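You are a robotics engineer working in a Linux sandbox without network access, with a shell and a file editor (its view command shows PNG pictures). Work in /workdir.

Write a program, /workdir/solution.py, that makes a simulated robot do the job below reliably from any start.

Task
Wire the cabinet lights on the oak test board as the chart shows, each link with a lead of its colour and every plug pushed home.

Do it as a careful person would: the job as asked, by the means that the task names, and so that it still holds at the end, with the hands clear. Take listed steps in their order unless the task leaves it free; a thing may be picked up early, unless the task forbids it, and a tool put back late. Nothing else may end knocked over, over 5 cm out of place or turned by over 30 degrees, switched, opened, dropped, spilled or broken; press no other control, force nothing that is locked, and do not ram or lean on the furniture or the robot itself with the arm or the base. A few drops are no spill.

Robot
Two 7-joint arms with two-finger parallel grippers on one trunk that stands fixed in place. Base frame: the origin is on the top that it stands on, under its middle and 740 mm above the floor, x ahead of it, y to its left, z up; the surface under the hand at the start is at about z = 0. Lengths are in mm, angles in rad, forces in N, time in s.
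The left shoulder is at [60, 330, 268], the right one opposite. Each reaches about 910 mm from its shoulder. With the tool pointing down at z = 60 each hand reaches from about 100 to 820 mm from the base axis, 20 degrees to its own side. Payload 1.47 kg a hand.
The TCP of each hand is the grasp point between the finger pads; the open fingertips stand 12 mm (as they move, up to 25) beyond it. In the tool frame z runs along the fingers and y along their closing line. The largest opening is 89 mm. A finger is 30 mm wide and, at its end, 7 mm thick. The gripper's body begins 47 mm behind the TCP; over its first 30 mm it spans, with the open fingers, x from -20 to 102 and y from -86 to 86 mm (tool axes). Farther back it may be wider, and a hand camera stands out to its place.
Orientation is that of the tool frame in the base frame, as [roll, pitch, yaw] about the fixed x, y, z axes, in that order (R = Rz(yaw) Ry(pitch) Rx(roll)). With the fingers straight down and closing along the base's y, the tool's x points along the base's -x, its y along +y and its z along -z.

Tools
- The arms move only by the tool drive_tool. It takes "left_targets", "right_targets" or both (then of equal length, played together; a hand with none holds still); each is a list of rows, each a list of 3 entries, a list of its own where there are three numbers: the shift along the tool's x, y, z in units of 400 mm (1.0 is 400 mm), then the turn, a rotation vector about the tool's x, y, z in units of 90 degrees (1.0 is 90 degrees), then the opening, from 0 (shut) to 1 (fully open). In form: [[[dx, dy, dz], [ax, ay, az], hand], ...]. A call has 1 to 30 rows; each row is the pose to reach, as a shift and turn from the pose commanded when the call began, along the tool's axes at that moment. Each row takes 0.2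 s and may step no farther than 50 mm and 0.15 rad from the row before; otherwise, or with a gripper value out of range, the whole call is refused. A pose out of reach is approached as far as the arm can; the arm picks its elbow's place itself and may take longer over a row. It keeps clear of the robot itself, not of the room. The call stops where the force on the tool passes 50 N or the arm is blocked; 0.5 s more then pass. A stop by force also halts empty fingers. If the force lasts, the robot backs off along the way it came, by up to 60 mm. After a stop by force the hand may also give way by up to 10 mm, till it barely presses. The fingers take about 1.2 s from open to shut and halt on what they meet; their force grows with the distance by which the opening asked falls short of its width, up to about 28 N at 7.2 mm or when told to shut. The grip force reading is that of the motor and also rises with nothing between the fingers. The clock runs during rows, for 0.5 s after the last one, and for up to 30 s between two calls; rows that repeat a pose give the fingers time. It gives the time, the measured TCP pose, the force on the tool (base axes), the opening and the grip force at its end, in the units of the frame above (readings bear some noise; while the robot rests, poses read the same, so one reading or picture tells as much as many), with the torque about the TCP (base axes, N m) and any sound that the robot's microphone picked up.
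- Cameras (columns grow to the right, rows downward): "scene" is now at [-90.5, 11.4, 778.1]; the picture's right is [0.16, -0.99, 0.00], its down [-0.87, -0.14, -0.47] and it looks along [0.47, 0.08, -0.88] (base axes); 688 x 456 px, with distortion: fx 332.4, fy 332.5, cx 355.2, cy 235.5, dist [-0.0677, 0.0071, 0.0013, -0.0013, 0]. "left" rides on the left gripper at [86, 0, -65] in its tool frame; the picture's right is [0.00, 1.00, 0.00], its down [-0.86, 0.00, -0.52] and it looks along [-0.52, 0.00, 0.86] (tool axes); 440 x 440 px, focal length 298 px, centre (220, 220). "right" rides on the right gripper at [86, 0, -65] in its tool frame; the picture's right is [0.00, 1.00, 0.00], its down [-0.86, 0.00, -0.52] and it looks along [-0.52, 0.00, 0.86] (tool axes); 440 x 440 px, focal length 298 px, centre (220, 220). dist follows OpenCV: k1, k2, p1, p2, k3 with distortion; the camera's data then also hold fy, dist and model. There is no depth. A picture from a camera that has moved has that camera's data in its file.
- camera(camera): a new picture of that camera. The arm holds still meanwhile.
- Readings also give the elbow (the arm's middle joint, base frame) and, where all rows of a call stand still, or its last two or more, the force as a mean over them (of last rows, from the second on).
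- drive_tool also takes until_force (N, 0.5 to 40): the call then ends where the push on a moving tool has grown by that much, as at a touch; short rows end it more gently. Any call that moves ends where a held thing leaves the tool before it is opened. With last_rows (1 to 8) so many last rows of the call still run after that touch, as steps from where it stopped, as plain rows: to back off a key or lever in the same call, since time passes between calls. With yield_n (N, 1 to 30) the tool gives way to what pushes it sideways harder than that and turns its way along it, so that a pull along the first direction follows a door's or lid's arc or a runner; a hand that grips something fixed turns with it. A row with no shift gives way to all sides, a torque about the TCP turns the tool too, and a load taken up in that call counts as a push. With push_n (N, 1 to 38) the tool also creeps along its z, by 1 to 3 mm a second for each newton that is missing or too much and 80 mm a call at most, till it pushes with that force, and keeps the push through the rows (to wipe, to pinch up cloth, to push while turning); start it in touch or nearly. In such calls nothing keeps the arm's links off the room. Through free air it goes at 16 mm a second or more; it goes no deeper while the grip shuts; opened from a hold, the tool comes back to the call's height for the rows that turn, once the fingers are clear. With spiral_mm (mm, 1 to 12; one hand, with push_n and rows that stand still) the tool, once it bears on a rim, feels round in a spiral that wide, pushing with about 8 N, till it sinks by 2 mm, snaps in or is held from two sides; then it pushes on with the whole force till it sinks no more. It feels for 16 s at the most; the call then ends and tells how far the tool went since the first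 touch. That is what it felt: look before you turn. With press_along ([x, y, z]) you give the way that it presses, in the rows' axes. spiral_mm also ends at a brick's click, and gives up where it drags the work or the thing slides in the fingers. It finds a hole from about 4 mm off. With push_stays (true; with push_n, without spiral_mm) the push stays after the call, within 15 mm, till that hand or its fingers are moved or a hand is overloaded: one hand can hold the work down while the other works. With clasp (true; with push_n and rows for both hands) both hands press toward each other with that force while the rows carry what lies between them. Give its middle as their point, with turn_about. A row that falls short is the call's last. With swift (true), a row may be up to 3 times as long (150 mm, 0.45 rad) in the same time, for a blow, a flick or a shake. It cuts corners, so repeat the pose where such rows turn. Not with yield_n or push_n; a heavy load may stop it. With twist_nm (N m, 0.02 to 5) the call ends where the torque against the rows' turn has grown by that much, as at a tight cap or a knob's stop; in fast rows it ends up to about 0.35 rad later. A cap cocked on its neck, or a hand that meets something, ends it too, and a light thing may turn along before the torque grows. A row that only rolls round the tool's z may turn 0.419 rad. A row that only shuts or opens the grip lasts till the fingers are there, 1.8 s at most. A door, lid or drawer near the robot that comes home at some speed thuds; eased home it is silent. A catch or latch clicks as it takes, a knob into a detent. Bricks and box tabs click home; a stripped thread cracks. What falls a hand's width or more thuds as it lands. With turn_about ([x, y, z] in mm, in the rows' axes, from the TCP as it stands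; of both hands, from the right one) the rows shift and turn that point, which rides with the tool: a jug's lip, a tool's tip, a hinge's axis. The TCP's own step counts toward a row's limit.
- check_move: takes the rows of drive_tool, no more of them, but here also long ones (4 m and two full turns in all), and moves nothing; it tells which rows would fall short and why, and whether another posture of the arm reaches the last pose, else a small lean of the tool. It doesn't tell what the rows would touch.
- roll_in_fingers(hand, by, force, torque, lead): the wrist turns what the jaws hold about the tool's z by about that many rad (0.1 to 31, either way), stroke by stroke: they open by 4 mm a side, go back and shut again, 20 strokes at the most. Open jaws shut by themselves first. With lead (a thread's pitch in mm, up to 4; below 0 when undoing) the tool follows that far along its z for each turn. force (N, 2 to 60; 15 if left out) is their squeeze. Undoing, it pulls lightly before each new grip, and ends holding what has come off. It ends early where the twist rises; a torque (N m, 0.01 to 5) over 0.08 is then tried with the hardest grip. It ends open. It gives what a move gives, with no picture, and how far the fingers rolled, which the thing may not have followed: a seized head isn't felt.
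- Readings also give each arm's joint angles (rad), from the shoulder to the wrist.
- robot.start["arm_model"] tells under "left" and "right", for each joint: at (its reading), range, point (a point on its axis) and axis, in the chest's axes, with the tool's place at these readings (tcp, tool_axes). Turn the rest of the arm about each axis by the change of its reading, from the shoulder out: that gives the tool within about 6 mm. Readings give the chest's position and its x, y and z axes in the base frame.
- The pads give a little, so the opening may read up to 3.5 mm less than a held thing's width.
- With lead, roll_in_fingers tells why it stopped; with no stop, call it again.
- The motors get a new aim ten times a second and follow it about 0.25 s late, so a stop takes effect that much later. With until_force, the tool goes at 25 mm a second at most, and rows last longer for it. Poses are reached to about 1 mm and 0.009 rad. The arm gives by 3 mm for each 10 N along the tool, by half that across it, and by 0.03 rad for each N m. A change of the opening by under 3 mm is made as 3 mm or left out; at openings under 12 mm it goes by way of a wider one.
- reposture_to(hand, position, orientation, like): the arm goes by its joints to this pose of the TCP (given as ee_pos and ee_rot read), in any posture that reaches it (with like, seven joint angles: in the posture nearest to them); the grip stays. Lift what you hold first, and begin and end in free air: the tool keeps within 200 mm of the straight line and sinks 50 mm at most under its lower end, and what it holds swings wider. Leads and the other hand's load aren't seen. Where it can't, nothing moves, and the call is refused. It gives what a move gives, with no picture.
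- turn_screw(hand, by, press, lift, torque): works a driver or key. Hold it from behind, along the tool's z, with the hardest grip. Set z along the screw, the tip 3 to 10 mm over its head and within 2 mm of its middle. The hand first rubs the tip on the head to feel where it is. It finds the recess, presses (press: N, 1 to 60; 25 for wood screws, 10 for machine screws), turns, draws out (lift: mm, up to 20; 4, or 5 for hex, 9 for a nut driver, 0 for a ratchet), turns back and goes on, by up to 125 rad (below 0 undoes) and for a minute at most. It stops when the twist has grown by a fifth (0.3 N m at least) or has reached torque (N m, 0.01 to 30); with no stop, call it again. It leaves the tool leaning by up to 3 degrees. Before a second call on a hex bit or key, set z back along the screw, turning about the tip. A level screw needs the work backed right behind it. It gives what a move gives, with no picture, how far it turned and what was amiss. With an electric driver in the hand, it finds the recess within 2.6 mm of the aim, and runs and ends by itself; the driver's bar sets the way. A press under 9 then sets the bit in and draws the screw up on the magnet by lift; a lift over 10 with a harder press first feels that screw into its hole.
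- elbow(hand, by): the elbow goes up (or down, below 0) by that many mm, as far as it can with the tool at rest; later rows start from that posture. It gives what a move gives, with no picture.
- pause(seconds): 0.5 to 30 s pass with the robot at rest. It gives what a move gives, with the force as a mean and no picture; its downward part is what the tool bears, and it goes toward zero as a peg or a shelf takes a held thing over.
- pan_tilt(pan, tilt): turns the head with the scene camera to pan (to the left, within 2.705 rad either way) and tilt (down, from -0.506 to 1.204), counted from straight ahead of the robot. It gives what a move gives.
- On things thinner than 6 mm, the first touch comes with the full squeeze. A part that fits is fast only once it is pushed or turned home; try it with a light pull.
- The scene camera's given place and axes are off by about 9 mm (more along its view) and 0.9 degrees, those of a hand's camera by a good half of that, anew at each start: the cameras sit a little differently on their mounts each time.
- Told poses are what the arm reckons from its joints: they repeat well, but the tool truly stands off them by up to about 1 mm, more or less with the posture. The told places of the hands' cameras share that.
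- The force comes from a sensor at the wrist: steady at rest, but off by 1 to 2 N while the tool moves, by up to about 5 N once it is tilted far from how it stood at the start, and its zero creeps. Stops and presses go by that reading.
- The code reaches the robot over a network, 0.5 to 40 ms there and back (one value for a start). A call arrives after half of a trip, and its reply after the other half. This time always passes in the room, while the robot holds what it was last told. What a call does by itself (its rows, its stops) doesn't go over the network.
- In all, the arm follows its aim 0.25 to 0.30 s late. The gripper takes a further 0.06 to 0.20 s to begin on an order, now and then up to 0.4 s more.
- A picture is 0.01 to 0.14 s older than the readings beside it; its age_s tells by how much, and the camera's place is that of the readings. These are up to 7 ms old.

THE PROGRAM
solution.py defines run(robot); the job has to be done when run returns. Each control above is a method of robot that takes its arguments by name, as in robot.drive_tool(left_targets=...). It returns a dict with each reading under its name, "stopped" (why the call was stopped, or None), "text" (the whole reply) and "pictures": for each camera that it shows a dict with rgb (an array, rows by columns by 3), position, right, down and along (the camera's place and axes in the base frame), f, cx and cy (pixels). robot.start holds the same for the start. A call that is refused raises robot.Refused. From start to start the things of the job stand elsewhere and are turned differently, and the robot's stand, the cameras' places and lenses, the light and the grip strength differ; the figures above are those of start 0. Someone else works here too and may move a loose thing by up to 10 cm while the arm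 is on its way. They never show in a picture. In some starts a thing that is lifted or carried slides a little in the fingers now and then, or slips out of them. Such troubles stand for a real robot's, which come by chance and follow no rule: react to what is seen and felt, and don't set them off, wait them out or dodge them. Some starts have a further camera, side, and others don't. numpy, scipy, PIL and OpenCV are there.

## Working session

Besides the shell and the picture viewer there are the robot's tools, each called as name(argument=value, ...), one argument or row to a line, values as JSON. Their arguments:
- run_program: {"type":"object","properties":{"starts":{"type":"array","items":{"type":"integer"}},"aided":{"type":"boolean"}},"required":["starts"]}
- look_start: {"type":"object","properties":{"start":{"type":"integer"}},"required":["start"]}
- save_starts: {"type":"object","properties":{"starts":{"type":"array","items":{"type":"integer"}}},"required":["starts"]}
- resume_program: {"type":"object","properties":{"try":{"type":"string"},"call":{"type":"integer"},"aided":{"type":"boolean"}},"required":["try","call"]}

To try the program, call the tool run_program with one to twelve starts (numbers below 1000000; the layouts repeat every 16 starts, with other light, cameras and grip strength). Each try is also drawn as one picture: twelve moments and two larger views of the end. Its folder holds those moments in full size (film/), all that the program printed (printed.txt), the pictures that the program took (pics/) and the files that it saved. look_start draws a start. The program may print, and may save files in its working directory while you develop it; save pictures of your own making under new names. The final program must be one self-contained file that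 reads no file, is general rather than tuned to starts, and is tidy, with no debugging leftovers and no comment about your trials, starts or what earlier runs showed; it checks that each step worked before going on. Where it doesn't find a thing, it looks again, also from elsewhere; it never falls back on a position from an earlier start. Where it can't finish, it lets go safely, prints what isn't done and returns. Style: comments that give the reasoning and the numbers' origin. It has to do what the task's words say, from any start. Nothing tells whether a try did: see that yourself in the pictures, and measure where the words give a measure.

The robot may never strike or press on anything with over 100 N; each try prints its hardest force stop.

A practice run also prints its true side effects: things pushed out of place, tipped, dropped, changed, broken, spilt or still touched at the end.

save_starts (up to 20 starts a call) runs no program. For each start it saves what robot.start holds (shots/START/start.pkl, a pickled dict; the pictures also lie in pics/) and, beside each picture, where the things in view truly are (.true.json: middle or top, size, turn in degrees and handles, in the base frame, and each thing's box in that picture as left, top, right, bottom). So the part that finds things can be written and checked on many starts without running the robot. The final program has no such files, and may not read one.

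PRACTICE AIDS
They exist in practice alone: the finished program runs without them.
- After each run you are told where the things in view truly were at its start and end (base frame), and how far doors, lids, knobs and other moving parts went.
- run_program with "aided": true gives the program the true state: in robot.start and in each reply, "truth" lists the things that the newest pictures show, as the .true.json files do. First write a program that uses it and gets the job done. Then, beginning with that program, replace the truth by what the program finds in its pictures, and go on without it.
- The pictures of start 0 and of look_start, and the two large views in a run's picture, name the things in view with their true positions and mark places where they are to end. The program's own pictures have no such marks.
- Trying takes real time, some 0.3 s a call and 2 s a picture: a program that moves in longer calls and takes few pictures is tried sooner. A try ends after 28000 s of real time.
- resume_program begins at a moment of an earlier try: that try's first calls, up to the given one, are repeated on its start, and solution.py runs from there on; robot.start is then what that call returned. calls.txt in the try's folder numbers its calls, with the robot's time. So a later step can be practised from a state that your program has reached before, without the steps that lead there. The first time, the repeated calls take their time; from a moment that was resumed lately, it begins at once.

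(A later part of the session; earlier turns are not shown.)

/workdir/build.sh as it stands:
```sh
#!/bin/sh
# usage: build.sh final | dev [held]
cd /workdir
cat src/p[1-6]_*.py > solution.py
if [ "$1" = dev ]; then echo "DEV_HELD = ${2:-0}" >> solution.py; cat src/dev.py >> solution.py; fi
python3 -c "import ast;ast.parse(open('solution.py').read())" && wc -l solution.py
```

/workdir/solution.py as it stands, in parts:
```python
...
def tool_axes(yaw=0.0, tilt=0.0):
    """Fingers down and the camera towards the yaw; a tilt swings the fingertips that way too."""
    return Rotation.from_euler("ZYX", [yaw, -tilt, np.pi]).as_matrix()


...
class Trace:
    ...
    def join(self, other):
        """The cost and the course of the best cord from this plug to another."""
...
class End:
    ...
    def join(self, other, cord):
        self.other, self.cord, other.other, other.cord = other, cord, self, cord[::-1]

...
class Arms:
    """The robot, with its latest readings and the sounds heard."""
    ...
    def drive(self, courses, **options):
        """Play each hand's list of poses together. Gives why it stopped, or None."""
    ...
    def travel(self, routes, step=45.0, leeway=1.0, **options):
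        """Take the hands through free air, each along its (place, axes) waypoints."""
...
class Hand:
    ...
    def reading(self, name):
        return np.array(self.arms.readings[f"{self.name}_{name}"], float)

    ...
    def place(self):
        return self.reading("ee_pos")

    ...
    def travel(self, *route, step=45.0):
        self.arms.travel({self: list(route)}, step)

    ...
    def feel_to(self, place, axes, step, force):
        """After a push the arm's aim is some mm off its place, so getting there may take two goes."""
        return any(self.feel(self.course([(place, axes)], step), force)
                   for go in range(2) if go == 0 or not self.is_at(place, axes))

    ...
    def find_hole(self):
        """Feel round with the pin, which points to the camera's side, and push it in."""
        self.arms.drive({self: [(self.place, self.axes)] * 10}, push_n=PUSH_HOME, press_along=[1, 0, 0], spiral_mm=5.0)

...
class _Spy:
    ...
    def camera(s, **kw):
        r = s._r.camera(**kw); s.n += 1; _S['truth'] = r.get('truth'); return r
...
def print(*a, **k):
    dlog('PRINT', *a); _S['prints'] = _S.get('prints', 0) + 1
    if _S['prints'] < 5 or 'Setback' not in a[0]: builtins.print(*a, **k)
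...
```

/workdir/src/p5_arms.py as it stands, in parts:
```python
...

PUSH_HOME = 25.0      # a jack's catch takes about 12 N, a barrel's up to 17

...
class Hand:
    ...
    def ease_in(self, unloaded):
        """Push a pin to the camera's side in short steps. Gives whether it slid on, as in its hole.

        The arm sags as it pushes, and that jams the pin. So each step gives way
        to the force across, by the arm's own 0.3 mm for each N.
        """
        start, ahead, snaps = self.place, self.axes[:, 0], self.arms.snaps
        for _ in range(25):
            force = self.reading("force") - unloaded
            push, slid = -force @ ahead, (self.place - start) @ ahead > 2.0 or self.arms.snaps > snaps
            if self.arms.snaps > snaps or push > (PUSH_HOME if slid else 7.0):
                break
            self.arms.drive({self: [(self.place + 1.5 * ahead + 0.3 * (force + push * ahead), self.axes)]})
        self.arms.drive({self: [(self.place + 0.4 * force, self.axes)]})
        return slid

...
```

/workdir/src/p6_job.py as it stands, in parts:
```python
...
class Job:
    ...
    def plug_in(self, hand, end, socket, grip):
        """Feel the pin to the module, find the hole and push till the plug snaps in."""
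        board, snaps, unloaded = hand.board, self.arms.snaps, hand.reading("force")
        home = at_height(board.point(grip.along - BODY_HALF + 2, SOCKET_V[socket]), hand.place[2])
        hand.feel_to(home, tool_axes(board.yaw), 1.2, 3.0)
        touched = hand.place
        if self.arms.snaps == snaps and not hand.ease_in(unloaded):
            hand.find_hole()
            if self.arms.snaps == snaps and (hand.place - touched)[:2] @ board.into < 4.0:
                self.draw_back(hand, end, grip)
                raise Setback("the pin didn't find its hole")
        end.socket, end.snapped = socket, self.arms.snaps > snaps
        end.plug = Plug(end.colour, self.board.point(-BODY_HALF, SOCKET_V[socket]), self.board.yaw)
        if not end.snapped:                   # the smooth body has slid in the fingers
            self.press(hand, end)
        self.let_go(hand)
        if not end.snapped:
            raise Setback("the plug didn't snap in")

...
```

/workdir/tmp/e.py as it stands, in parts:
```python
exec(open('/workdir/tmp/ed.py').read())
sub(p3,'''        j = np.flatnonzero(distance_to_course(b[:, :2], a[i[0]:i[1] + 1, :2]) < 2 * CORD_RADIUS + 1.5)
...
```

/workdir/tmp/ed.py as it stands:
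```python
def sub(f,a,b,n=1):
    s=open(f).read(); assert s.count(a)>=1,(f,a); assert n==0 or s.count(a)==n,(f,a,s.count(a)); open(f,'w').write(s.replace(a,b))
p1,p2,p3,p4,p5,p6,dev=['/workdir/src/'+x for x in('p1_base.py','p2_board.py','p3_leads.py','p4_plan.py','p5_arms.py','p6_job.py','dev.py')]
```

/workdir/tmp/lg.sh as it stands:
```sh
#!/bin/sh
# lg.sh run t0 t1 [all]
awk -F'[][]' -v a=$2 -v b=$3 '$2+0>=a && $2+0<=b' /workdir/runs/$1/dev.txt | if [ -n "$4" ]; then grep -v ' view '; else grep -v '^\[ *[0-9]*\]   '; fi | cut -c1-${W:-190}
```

View /workdir/tmp/a.png

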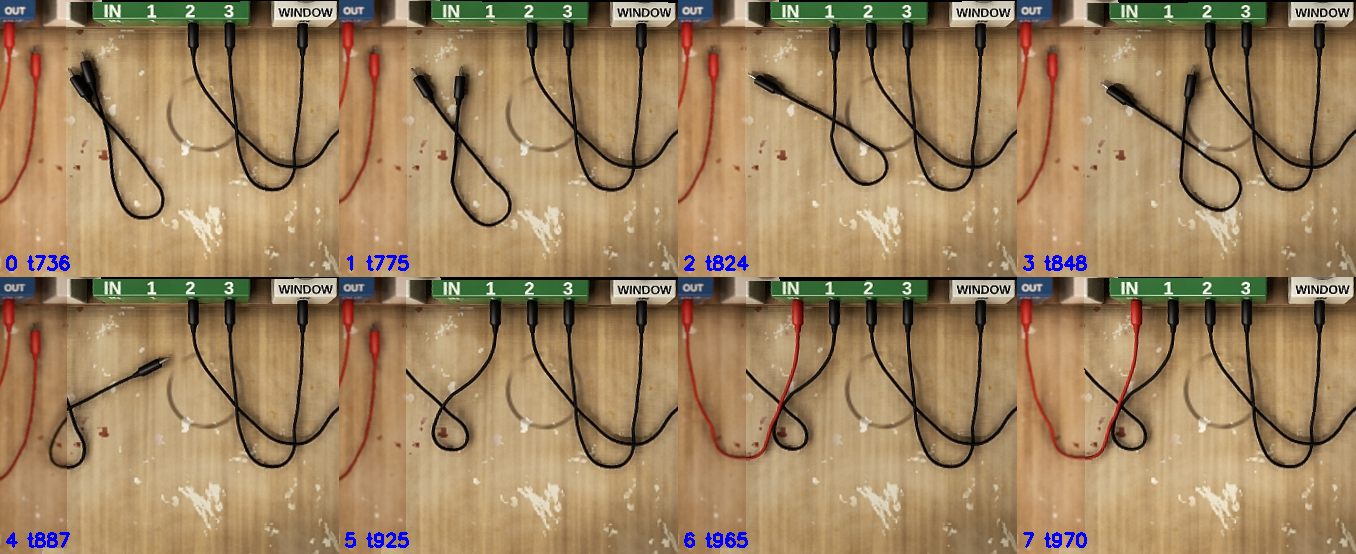

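```bash
cd /workdir && for r in "786 818" "868 886" "906 925" "945 965"; do W=170 tmp/lg.sh 032_start202 $r all; echo; done
```

```text
[  792]   #40 20 {'until_force': 3.0} r [454.8, -193.3, 55.2] F[-0.9, 0.6, 0.4] op12.8 el [-302] stopped in row 11 (right hand): touch 
[  795]   #41 1  r [455.3, -193.3, 55.3] F[-2.4, 0.3, 1.2] op12.8 el [-302]  
[  795]   #42 1  r [456.5, -193.2, 55.2] F[-4.4, 0.1, 2.1] op12.8 el [-302]  
[  796]   #43 1  r [457.5, -193.4, 54.8] F[-6.4, 0.5, 3.0] op12.8 el [-303]  
[  797]   #44 1  r [457.6, -193.6, 54.9] F[-6.6, 1.8, 1.7] op12.8 el [-303]  
[  798]   #45 1  r [460.2, -193.2, 55.2] F[-4.3, 0.5, -0.9] op12.8 el [-301]  
[  798]   #46 1  r [460.6, -193.2, 55.1] F[-7.5, -0.1, 2.4] op12.8 el [-301]  
[  799]   #47 1  r [460.8, -193.2, 55.3] F[-7.3, 0.4, 1.1] op12.8 el [-301]  
[  800]   #48 1  r [461.7, -193.3, 55.4] F[-10.2, 1.7, 2.4] op12.8 el [-302]  
[  800]   #49 1  r [461.9, -193.2, 55.4] F[-11.2, 0.2, 2.7] op12.8 el [-302]  
[  801]   #50 1  r [462.3, -193.2, 55.6] F[-14.4, 0.0, 2.5] op12.8 el [-301]  
[  802]   #51 1  r [462.4, -193.2, 55.8] F[-16.1, -0.3, 1.7] op12.8 el [-301]  
[  803]   #52 1  r [462.6, -193.3, 55.8] F[-17.8, 0.9, 2.2] op12.8 el [-301]  
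[  803]   #53 1  r [463.0, -193.2, 55.6] F[-20.5, -0.1, 2.2] op12.8 el [-301]  
[  804]   #54 1  r [463.1, -193.3, 55.7] F[-23.1, 0.8, 3.6] op12.8 el [-302]  
[  805]   #55 1  r [463.2, -193.2, 55.7] F[-24.3, -0.7, 3.0] op12.8 el [-300]  
[  806]   #56 1  r [463.5, -193.3, 55.8] F[-27.3, 0.5, 2.9] op12.8 el [-301]  
[  806]   #57 1  r [463.2, -193.3, 55.4] F[-3.6, 1.9, -10.6] op12.8 el [-302]  
[  807]   #58 1  r [463.2, -193.3, 55.3] F[-0.5, 0.5, 0.3] op17.6 el [-302]  
[  809]   #59 5 {'until_force': 4.0} r [444.5, -193.8, 46.8] F[-0.5, 0.8, 0.2] op17.6 el [-303]  
[  811]   #60 2 {'until_force': 4.0} r [439.9, -194.1, 38.6] F[-0.3, 0.7, 0.3] op17.6 el [-302]  
[  812]   #61 1  r [439.8, -192.8, 38.6] F[-0.2, 1.1, 0.3] op7.2 el [-302]  
[  813]   #62 15 {'push_n': 22.0, 'press_along': [1, 0, 0], 'yield_n': 1.0} r [440.0, -193.2, 37.7] F[-20.4, 0.9, -0.5] op7.2 el [-301]  
[  816] PRESSED SPLITTER 1 right u -47.6 opening 7.2 
[  816]   #63 1  r [439.9, -193.3, 37.9] F[-0.4, 0.2, 0.5] op22.8 el [-301]  
[  818]   #64 4 {'until_force': 5.0} r [450.3, -193.4, 121.3] F[-0.3, 0.4, 0.0] op22.8 el [-315]  

[  870]   #90 1  r [455.8, -65.2, 54.9] F[-2.1, 0.0, -0.6] op12.8 el [-272]  
[  871]   #91 1  r [457.2, -65.2, 55.0] F[-4.2, -0.4, 1.2] op12.8 el [-272]  
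[  872]   #92 1  r [458.1, -65.1, 54.9] F[-6.3, -1.2, 2.5] op12.8 el [-271]  
[  872]   #93 1  r [458.3, -65.3, 55.1] F[-6.6, 0.5, 1.0] op12.8 el [-271]  
[  873]   #94 1  r [460.8, -65.3, 55.1] F[-3.6, 1.5, -0.8] op12.8 el [-272]  
[  874]   #95 1  r [461.6, -65.0, 54.9] F[-7.1, -1.1, 2.6] op12.8 el [-270]  
[  874]   #96 1  r [461.9, -65.1, 55.0] F[-8.3, 0.2, 2.1] op12.8 el [-272]  
[  875]   #97 1  r [462.4, -65.3, 55.1] F[-10.3, -0.4, 2.7] op12.8 el [-270]  
[  876]   #98 1  r [462.7, -65.3, 55.2] F[-11.2, 0.1, 1.4] op12.8 el [-271]  
[  877]   #99 1  r [463.6, -65.4, 55.1] F[-13.3, 0.8, 1.9] op12.8 el [-271]  
[  877]   #100 1  r [464.1, -65.4, 55.1] F[-15.5, 0.2, 3.0] op12.8 el [-270]  
[  878]   #101 1  r [467.5, -65.4, 55.2] F[-8.6, 1.9, -1.8] op12.8 el [-271]  ['heard: snap']
[  879]   #102 1  r [467.6, -65.2, 55.0] F[-5.7, 1.3, -1.8] op12.8 el [-271]  
[  880]   #103 1  r [467.7, -65.2, 55.1] F[-0.5, 0.2, 0.6] op22.4 el [-271]  
[  881]   #104 3 {'until_force': 5.0} r [469.5, -66.0, 117.4] F[-0.4, 0.4, 0.7] op22.4 el [-283]  
[  884]   #105 1 {'until_force': 5.0} r [467.8, -64.9, 115.1] F[-0.4, 0.5, 0.8] op22.4 el [-281]  
[  885] PLUGGED HOB IN right
[  885]   #106 9  l [331.2, 151.2, 340.0] F[-0.4, 0.7, 0.0] op88.8 r [331.5, -298.8, 339.4] F[-0.5, 0.5, 0.6] op88.8 el [363, -364]  

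[  908]   #118 1  r [453.1, -193.3, 54.4] F[-3.0, 0.7, 1.8] op12.0 el [-307]  
[  909]   #119 1  r [455.1, -193.0, 55.2] F[-3.3, 1.1, 1.5] op12.0 el [-307]  
[  909]   #120 1  r [455.6, -193.0, 55.2] F[-3.8, 0.7, 0.1] op12.0 el [-307]  
[  910]   #121 1  r [456.4, -193.3, 55.3] F[-6.1, 1.7, 1.1] op12.0 el [-307]  
[  911]   #122 1  r [459.0, -193.2, 55.4] F[-3.5, 1.2, 0.3] op12.0 el [-306]  
[  912]   #123 1  r [459.5, -193.1, 55.3] F[-5.5, 1.1, 1.8] op12.0 el [-306]  
[  912]   #124 1  r [459.8, -193.1, 55.4] F[-6.9, 0.9, 1.2] op12.0 el [-306]  
[  913]   #125 1  r [460.3, -193.0, 55.5] F[-8.8, 0.5, 1.8] op12.0 el [-305]  
[  914]   #126 1  r [460.7, -193.0, 55.6] F[-10.4, 0.6, 1.0] op12.0 el [-305]  
[  914]   #127 1  r [461.4, -193.1, 56.0] F[-12.7, 0.3, 1.9] op12.0 el [-306]  
[  915]   #128 1  r [461.7, -193.1, 56.2] F[-13.7, 0.2, 0.7] op12.0 el [-306]  
[  916]   #129 1  r [462.3, -193.2, 56.0] F[-15.8, 1.9, 1.5] op12.0 el [-306]  
[  917]   #130 1  r [466.0, -193.3, 55.7] F[-11.9, 0.9, -0.2] op12.0 el [-306]  ['heard: snap']
[  917]   #131 1  r [465.9, -193.3, 55.5] F[-2.4, 2.0, -7.8] op12.0 el [-306]  
[  918]   #132 1  r [466.2, -193.2, 55.6] F[-0.1, 0.6, 0.6] op22.8 el [-306]  
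[  920]   #133 3 {'until_force': 5.0} r [467.0, -192.5, 119.3] F[-0.2, 0.5, 0.3] op22.8 el [-312]  
[  923]   #134 1 {'until_force': 5.0} r [466.6, -193.7, 115.3] F[-0.2, 0.7, 0.8] op22.8 el [-311]  
[  924] PLUGGED SPLITTER 1 right
[  924]   #135 8  l [332.5, 151.2, 339.6] F[-0.2, 0.5, 0.1] op88.8 r [331.0, -297.8, 340.1] F[-0.5, 0.9, 0.5] op88.8 el [363, -347]  

[  947]   #146 18 {'until_force': 3.0} r [456.2, -149.4, 55.2] F[-0.5, 0.8, 0.7] op12.8 el [-305] stopped in row 10 (right hand): touch 
[  949]   #147 1  r [456.8, -149.3, 54.9] F[-2.2, 0.6, 1.3] op12.8 el [-306]  
[  950]   #148 1  r [457.7, -149.4, 55.0] F[-4.0, 1.8, 1.9] op12.8 el [-305]  
[  951]   #149 1  r [458.3, -149.5, 55.2] F[-5.0, 0.5, 1.5] op12.8 el [-306]  
[  952]   #150 1  r [458.6, -149.6, 55.2] F[-5.4, 1.8, 1.5] op12.8 el [-306]  
[  952]   #151 1  r [459.8, -149.4, 55.2] F[-7.8, 0.3, 3.6] op12.8 el [-306]  
[  953]   #152 1  r [460.1, -149.5, 55.3] F[-8.5, 1.8, 2.1] op12.8 el [-305]  
[  954]   #153 1  r [460.7, -149.1, 55.1] F[-10.5, 1.7, 2.6] op12.8 el [-305]  
[  954]   #154 1  r [461.0, -149.1, 55.2] F[-11.7, 1.6, 1.7] op12.8 el [-305]  
[  955]   #155 1  r [461.8, -149.0, 55.3] F[-14.4, -0.2, 2.9] op12.8 el [-304]  
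[  956]   #156 1  r [462.1, -149.1, 55.4] F[-15.4, 1.1, 1.5] op12.8 el [-305]  
[  957]   #157 1  r [465.8, -149.3, 55.3] F[-10.6, 2.3, -1.2] op12.8 el [-304]  ['heard: snap']
[  958]   #158 1  r [465.7, -149.3, 55.1] F[-4.1, 1.8, -3.1] op12.8 el [-305]  
[  958]   #159 1  r [465.8, -149.3, 55.2] F[-0.4, 0.9, 0.5] op23.2 el [-305]  
[  960]   #160 3 {'until_force': 5.0} r [467.5, -149.0, 118.5] F[-0.2, 1.0, 0.4] op23.2 el [-307]  
[  963]   #161 1 {'until_force': 5.0} r [466.1, -148.8, 114.9] F[-0.3, 0.3, 0.6] op23.2 el [-307]  
[  964] PLUGGED SPLITTER IN right
[  964]   #162 8  l [331.9, 151.5, 339.6] F[-0.3, 0.8, -0.1] op88.8 r [331.7, -299.0, 341.1] F[-0.3, 1.0, 0.7] op88.8 el [360, -326]  
```

```bash
cd /workdir && cat > src/e7.py <<'EOF'

def run(robot):
    arms=Arms(robot); hand=min(arms.hands,key=lambda h:h.place[2]); hand.asked=0.0
    P0,R0=hand.place,tool_axes(0.0); PIN=PINLEN
    tip=np.array([22+PIN,0,-18.8]); mid=np.array([22+PIN/2,0,-18.8])
    def ease(unl,hold,dither):
        start,ahead,snaps,axes=hand.place,hand.axes[:,0],arms.snaps,hand.axes; top=0
        for k in range(25):
            force=hand.reading('force')-unl; push=-force@ahead; top=max(top,push)
            if arms.snaps>snaps or push>25: break
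            want=axes if hold else hand.axes
            if dither and push>10: want=Rotation.from_rotvec([0,dither*(1,0,-1,0)[k%4],0]).as_matrix()@axes
            m=R0.T@mid
            arms.drive({hand:[(hand.place+hand.axes@m-want@m+1.5*ahead+0.3*(force+push*ahead),want)]})
        arms.drive({hand:[(hand.place+0.4*force,hand.axes)]})
        return top
    for name in STRATS:
        out=[]
        for pitch in PITCHES:
            Rp=Rotation.from_rotvec([0,pitch,0]).as_matrix()
            P=P0+tip-Rp@tip; R=Rp@R0
            hand.travel((P,R),step=5.0); arms.drive({hand:[(P,R)]})
            unl=hand.reading('force'); s=arms.snaps
            hand.feel_to(P+[24,0,0],R,1.2,3.0); x0=hand.place[0]; top=0
            if name=='spiral': hand.find_hole()
            else: top=ease(unl,name!='ease',0.03 if name=='dither' else 0)
            out.append('%s%2.0fN %.0f+%.0f'%('OK ' if arms.snaps>s else '-- ',top,x0-P[0],hand.place[0]-x0))
            for k in range(14):
                f=hand.reading('force')-unl
                arms.drive({hand:[(hand.place+[-2.5,0.3*f[1],0.3*f[2]],R)]})
                if hand.place[0]<P[0]+4: break
        r=robot.camera(camera=hand.name)
        t=[(t['centre']-hand.place).round().tolist()+[t['tilt']] for t in r['truth'] if 'plug' in t['name'] and np.linalg.norm(t['centre']-hand.place)<40]
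        print('%-7s'%name,' | '.join(out),t,hand.opening)
EOF
./build.sh final; echo "PINLEN=10;STRATS=['hold','dither','ease','spiral','hold'];PITCHES=[0,0.03,-0.03,0.06,-0.06]" >> solution.py; cat src/e7.py >> solution.py; grep -B2 spiral_mm runs/028_start193/dev.txt | grep "7.0}" | cut -c1-120 | head -8
```

```text
1798 solution.py
[  148]   #140 10 {'until_force': 7.0} l [449.0, 64.9, 54.6] F[-0.5, 0.1, -0.6] op12.8 el [281]  
[  179]   #155 9 {'until_force': 7.0} l [448.6, 19.1, 54.9] F[-0.5, -0.2, -0.3] op12.8 el [271]  
[  210]   #170 14 {'until_force': 7.0} l [449.0, 205.0, 54.8] F[-0.5, -0.4, -0.2] op12.0 el [315]  
[  289]   #203 11 {'until_force': 7.0} l [445.3, 340.4, 55.1] F[-0.7, -0.5, -0.5] op12.0 el [332]  
[  319]   #218 10 {'until_force': 7.0} r [442.3, -469.6, 54.4] F[0.2, 0.3, -0.2] op12.8 el [-350]  
[  351]   #233 13 {'until_force': 7.0} l [445.7, 110.7, 53.8] F[0.1, -0.3, -1.0] op12.0 el [289]  
[  383]   #248 10 {'until_force': 7.0} l [448.5, 204.8, 54.3] F[-0.4, 0.2, -1.2] op12.8 el [309]  
[  486]   #295 12 {'until_force': 7.0} r [442.2, -368.9, 55.6] F[0.1, -0.2, -0.3] op12.8 el [-336]  
```

resume_program(
  try="028_start193",
  call=170,
  aided=true,
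)

```text
start 193: the program ran to its end; ended at 671 s after 513 calls; force stops 0; side effects: cl lead1 red a is still touched; picture: runs/033_start193/film.png
truly, at the start (base frame, mm): yellow lead middle [284.0, 321.0, 3.0]; yellow plug middle [400.0, 279.0, 7.0], turned -124.0 degrees; yellow plug middle [367.0, 229.0, 7.0], turned -124.0 degrees; red lead middle [233.0, 53.0, 3.0]; red plug middle [338.0, 113.0, 7.0], turned -74.0 degrees; red plug middle [355.0, 55.0, 7.0], turned -74.0 degrees; red lead middle [298.0, -58.0, 3.0]; red plug middle [404.0, 2.0, 7.0], turned -75.0 degrees; red plug middle [420.0, -56.0, 7.0], turned -75.0 degrees; black lead middle [272.0, -145.0, 4.0]; black plug middle [391.0, -110.0, 7.0], turned -88.0 degrees; black plug middle [391.0, -168.0, 7.0], turned -89.0 degrees; black lead middle [268.0, -207.0, 4.0]; black plug middle [391.0, -215.0, 6.0], turned -104.0 degrees; black plug middle [375.0, -268.0, 7.0], turned -110.0 degrees; black lead middle [259.0, -388.0, 3.0]
truly, at the end (base frame, mm): yellow lead middle [284.0, 321.0, 3.0]; yellow plug middle [400.0, 279.0, 7.0], turned -124.0 degrees; yellow plug middle [367.0, 229.0, 7.0], turned -124.0 degrees; red lead middle [354.0, 130.0, 16.0]; red plug middle [459.0, 205.0, 32.0], turned -92.0 degrees; red plug middle [476.0, 65.0, 36.0], turned -91.0 degrees; red lead middle [337.0, 6.0, 13.0]; red plug middle [476.0, 19.0, 36.0], turned -91.0 degrees; red plug middle [421.0, -57.0, 6.0], turned -87.0 degrees; black lead middle [259.0, -134.0, 5.0]; black plug middle [365.0, -74.0, 6.0], turned -74.0 degrees; black plug middle [373.0, -102.0, 6.0], turned -63.0 degrees; black lead middle [260.0, -191.0, 3.0]; black plug middle [379.0,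 -137.0, 7.0], turned -82.0 degrees; black plug middle [375.0, -268.0, 7.0], turned -110.0 degrees; black lead middle [259.0, -388.0, 3.0]
hold    OK 15N 10+9 | OK 15N 10+9 | OK 15N 10+9 | OK 14N 10+9 | OK 16N 10+9 [[8.0, -0.0, -19.0, 94]] 12.0
dither  OK 14N 10+9 | OK 13N 10+9 | OK 13N 10+8 | OK 14N 11+8 | OK 16N 10+9 [[8.0, -0.0, -19.0, 94]] 12.0
ease    OK 15N 10+9 | OK 15N 11+9 | OK 13N 10+9 | OK 17N 10+10 | OK 14N 11+9 [[8.0, 0.0, -19.0, 94]] 12.0
spiral  OK  0N 10+10 | OK  0N 10+10 | OK  0N 11+10 | OK  0N 11+10 | OK  0N 11+11 [[8.0, -0.0, -19.0, 95]] 12.0
hold    OK 16N 12+8 | OK 14N 11+9 | OK 16N 12+8 | OK 14N 10+9 | OK 24N 12+8 [[7.0, -0.0, -18.0, 95]] 12.0
```

```bash
cd /workdir && ./build.sh final; echo "PINLEN=14;STRATS=['hold','dither','ease','spiral','dither','hold'];PITCHES=[0,0.04,-0.04,0.08,-0.08,0]" >> solution.py; cat src/e7.py >> solution.py
```

```text
1798 solution.py
```

resume_program(
  try="032_start202",
  call=39,
  aided=true,
)

```text
start 202: the program crashed; ended at 38 s after 2 calls; force stops 0; side effects: none; picture: runs/034_start202/film.png
truly, at the start (base frame, mm): yellow lead middle [332.0, 289.0, 3.0]; yellow plug middle [445.0, 240.0, 7.0], turned -128.0 degrees; yellow plug middle [409.0, 192.0, 7.0], turned -128.0 degrees; red lead middle [315.0, 81.0, 3.0]; red plug middle [427.0, 128.0, 7.0], turned -82.0 degrees; red plug middle [436.0, 69.0, 7.0], turned -82.0 degrees; red lead middle [345.0, -81.0, 3.0]; red plug middle [439.0, -4.0, 7.0], turned -65.0 degrees; red plug middle [465.0, -58.0, 7.0], turned -65.0 degrees; black lead middle [309.0, -181.0, 3.0]; black plug middle [417.0, -121.0, 7.0], turned -75.0 degrees; black plug middle [432.0, -179.0, 7.0], turned -75.0 degrees; black lead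 middle [334.0, -311.0, 4.0]; black plug middle [428.0, -232.0, 6.0], turned -64.0 degrees; black plug middle [455.0, -285.0, 6.0], turned -61.0 degrees; black lead middle [311.0, -332.0, 6.0]
truly, at the end (base frame, mm): yellow lead middle [332.0, 289.0, 3.0]; yellow plug middle [445.0, 240.0, 7.0], turned -128.0 degrees; yellow plug middle [409.0, 192.0, 7.0], turned -128.0 degrees; red lead middle [315.0, 81.0, 3.0]; red plug middle [427.0, 128.0, 7.0], turned -82.0 degrees; red plug middle [436.0, 69.0, 7.0], turned -82.0 degrees; red lead middle [345.0, -81.0, 3.0]; red plug middle [439.0, -4.0, 7.0], turned -65.0 degrees; red plug middle [465.0, -58.0, 7.0], turned -65.0 degrees; black lead middle [309.0, -181.0, 3.0]; black plug middle [417.0, -121.0, 7.0], turned -75.0 degrees; black plug middle [432.0, -179.0, 7.0], turned -75.0 degrees; black lead middle [334.0, -311.0, 4.0]; black plug middle [428.0, -232.0, 6.0], turned -64.0 degrees; black plug middle [455.0, -285.0, 6.0], turned -61.0 degrees; black lead middle [311.0, -332.0, 6.0]
Traceback (most recent call last):
  File "solution.py", line 1821, in run
    hand.travel((P,R),step=5.0); arms.drive({hand:[(P,R)]})
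    ~~~~~~~~~~~^^^^^^^^^^^^^^^^
  File "solution.py", line 1165, in travel
    self.arms.travel({self: list(route)}, step)
    ~~~~~~~~~~~~~~~~^^^^^^^^^^^^^^^^^^^^^^^^^^^
  File "solution.py", line 1104, in travel
    raise Setback(f"a hand didn't arrive ({stopped or 'out of reach'})")
<run_path>.Setback: a hand didn't arrive (out of reach)
```

```bash
cd /workdir && sed -n 528,532p runs/032_start202/calls.txt
```

```text
528 784.0 s drive_tool
529 785.4 s drive_tool
530 791.8 s drive_tool
531 794.6 s drive_tool
532 795.4 s drive_tool
```

resume_program(
  try="032_start202",
  call=530,
  aided=true,
)

```text
start 202: the program crashed; ended at 1263 s after 547 calls; force stops 0; side effects: cl lead3 black a is still touched; picture: runs/035_start202/film.png
truly, at the start (base frame, mm): yellow lead middle [332.0, 289.0, 3.0]; yellow plug middle [445.0, 240.0, 7.0], turned -128.0 degrees; yellow plug middle [409.0, 192.0, 7.0], turned -128.0 degrees; red lead middle [315.0, 81.0, 3.0]; red plug middle [427.0, 128.0, 7.0], turned -82.0 degrees; red plug middle [436.0, 69.0, 7.0], turned -82.0 degrees; red lead middle [345.0, -81.0, 3.0]; red plug middle [439.0, -4.0, 7.0], turned -65.0 degrees; red plug middle [465.0, -58.0, 7.0], turned -65.0 degrees; black lead middle [309.0, -181.0, 3.0]; black plug middle [417.0, -121.0, 7.0], turned -75.0 degrees; black plug middle [432.0, -179.0, 7.0], turned -75.0 degrees; black lead middle [334.0, -311.0, 4.0]; black plug middle [428.0, -232.0, 6.0], turned -64.0 degrees; black plug middle [455.0, -285.0, 6.0], turned -61.0 degrees; black lead middle [311.0, -332.0, 6.0]
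truly, at the end (base frame, mm): yellow lead middle [373.0, 226.0, 19.0]; yellow plug middle [478.0, 340.0, 36.0], turned -90.0 degrees; yellow plug middle [478.0, 111.0, 36.0], turned -90.0 degrees; red lead middle [363.0, 133.0, 19.0]; red plug middle [476.0, 205.0, 37.0], turned -89.0 degrees; red plug middle [476.0, 65.0, 36.0], turned -90.0 degrees; red lead middle [345.0, 14.0, 11.0]; red plug middle [476.0, 19.0, 36.0], turned -90.0 degrees; red plug middle [442.0, -26.0, 6.0], turned -89.0 degrees; black lead middle [366.0, -206.0, 10.0]; black plug middle [478.0, -193.0, 36.0], turned -89.0 degrees; black plug middle [419.0, -98.0, 7.0], turned -24.0 degrees; black lead middle [360.0, -328.0, 18.0]; black plug middle [478.0, -281.0, 36.0], turned -90.0 degrees; black plug middle [478.0, -368.0, 36.0], turned -90.0 degrees; black lead middle [373.0, -354.0, 21.0]
hold    OK 14N 10+12 | -- 26N 10+9 | OK 15N 10+13 | -- 26N 10+6 | -- 26N 10+8 | OK 18N 9+13 [[11.0, 1.0, -18.0, 88]] 12.8
dither  OK 19N 10+13 | OK 20N 10+12 | OK 16N 11+12 | OK 22N 11+12 | -- 25N 12+6 | OK 15N 12+12 [[9.0, 0.0, -18.0, 88]] 12.8
ease    -- 26N 11+9 | -- 26N 12+6 | OK 17N 11+14 | -- 25N 11+6 | OK 13N 11+14 | -- 27N 11+8 [[9.0, -0.0, -19.0, 87]] 12.8
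Traceback (most recent call last):
  File "solution.py", line 1075, in call
    reply = getattr(self.robot, control)(**arguments)
Refused: row 1 steps farther than a row can; nothing moved

During handling of the above exception, another exception occurred:

Traceback (most recent call last):
  File "solution.py", line 1829, in run
    arms.drive({hand:[(hand.place+[-2.5,0.3*f[1],0.3*f[2]],R)]})
    ~~~~~~~~~~^^^^^^^^^^^^^^^^^^^^^^^^^^^^^^^^^^^^^^^^^^^^^^^^^^
  File "solution.py", line 1091, in drive
    self.readings = self.call("drive_tool", **rows, **options)
                    ~~~~~~~~~^^^^^^^^^^^^^^^^^^^^^^^^^^^^^^^^^
  File "solution.py", line 1077, in call
    raise Setback(f"{control} was refused: {refusal}")
<run_path>.Setback: drive_tool was refused: row 1 steps farther than a row can; nothing moved
```

```bash
cd /workdir && python3 - <<'EOF'
exec(open('tmp/ed.py').read())
sub(p5, '''        start, ahead, snaps = self.place, self.axes[:, 0], self.arms.snaps
''', '''        start, axes, ahead, snaps = self.place, self.axes, self.axes[:, 0], self.arms.snaps
''')
sub(p5, '''0.3 * (force + push * ahead), self.axes)]})''', '''0.3 * (force + push * ahead), axes)]})''')
sub(p5, '''PUSH_HOME = 25.0      # a jack's catch takes about 12 N, a barrel's up to 17''', '''PUSH_HOME = 25.0      # a plug's catch takes 12 to 17 N''')
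sub(p6, '''        if self.arms.snaps == snaps and not hand.ease_in(unloaded):
''', '''        # A red plug's thick pin is tight all the way in: the search would go on circling in the hole.
        if not (end.colour == "red" and hand.ease_in(unloaded)):
''')
EOF
sed -n '/def plug_in/,/def straddle/p' src/p6_job.py; ./build.sh dev
```

```text
    def plug_in(self, hand, end, socket, grip):
        """Feel the pin to the module, find the hole and push till the plug snaps in."""
        board, snaps, unloaded = hand.board, self.arms.snaps, hand.reading("force")
        home = at_height(board.point(grip.along - BODY_HALF + 2, SOCKET_V[socket]), hand.place[2])
        hand.feel_to(home, tool_axes(board.yaw), 1.2, 3.0)
        touched = hand.place
        # A red plug's thick pin is tight all the way in: the search would go on circling in the hole.
        if not (end.colour == "red" and hand.ease_in(unloaded)):
            hand.find_hole()
            if self.arms.snaps == snaps and (hand.place - touched)[:2] @ board.into < 4.0:
                self.draw_back(hand, end, grip)
                raise Setback("the pin didn't find its hole")
        end.socket, end.snapped = socket, self.arms.snaps > snaps
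        end.plug = Plug(end.colour, self.board.point(-BODY_HALF, SOCKET_V[socket]), self.board.yaw)
        if not end.snapped:                   # the smooth body has slid in the fingers
            self.press(hand, end)
        self.let_go(hand)
        if not end.snapped:
            raise Setback("the plug didn't snap in")

    def straddle(self, hand, socket, u, z):
1899 solution.py
```

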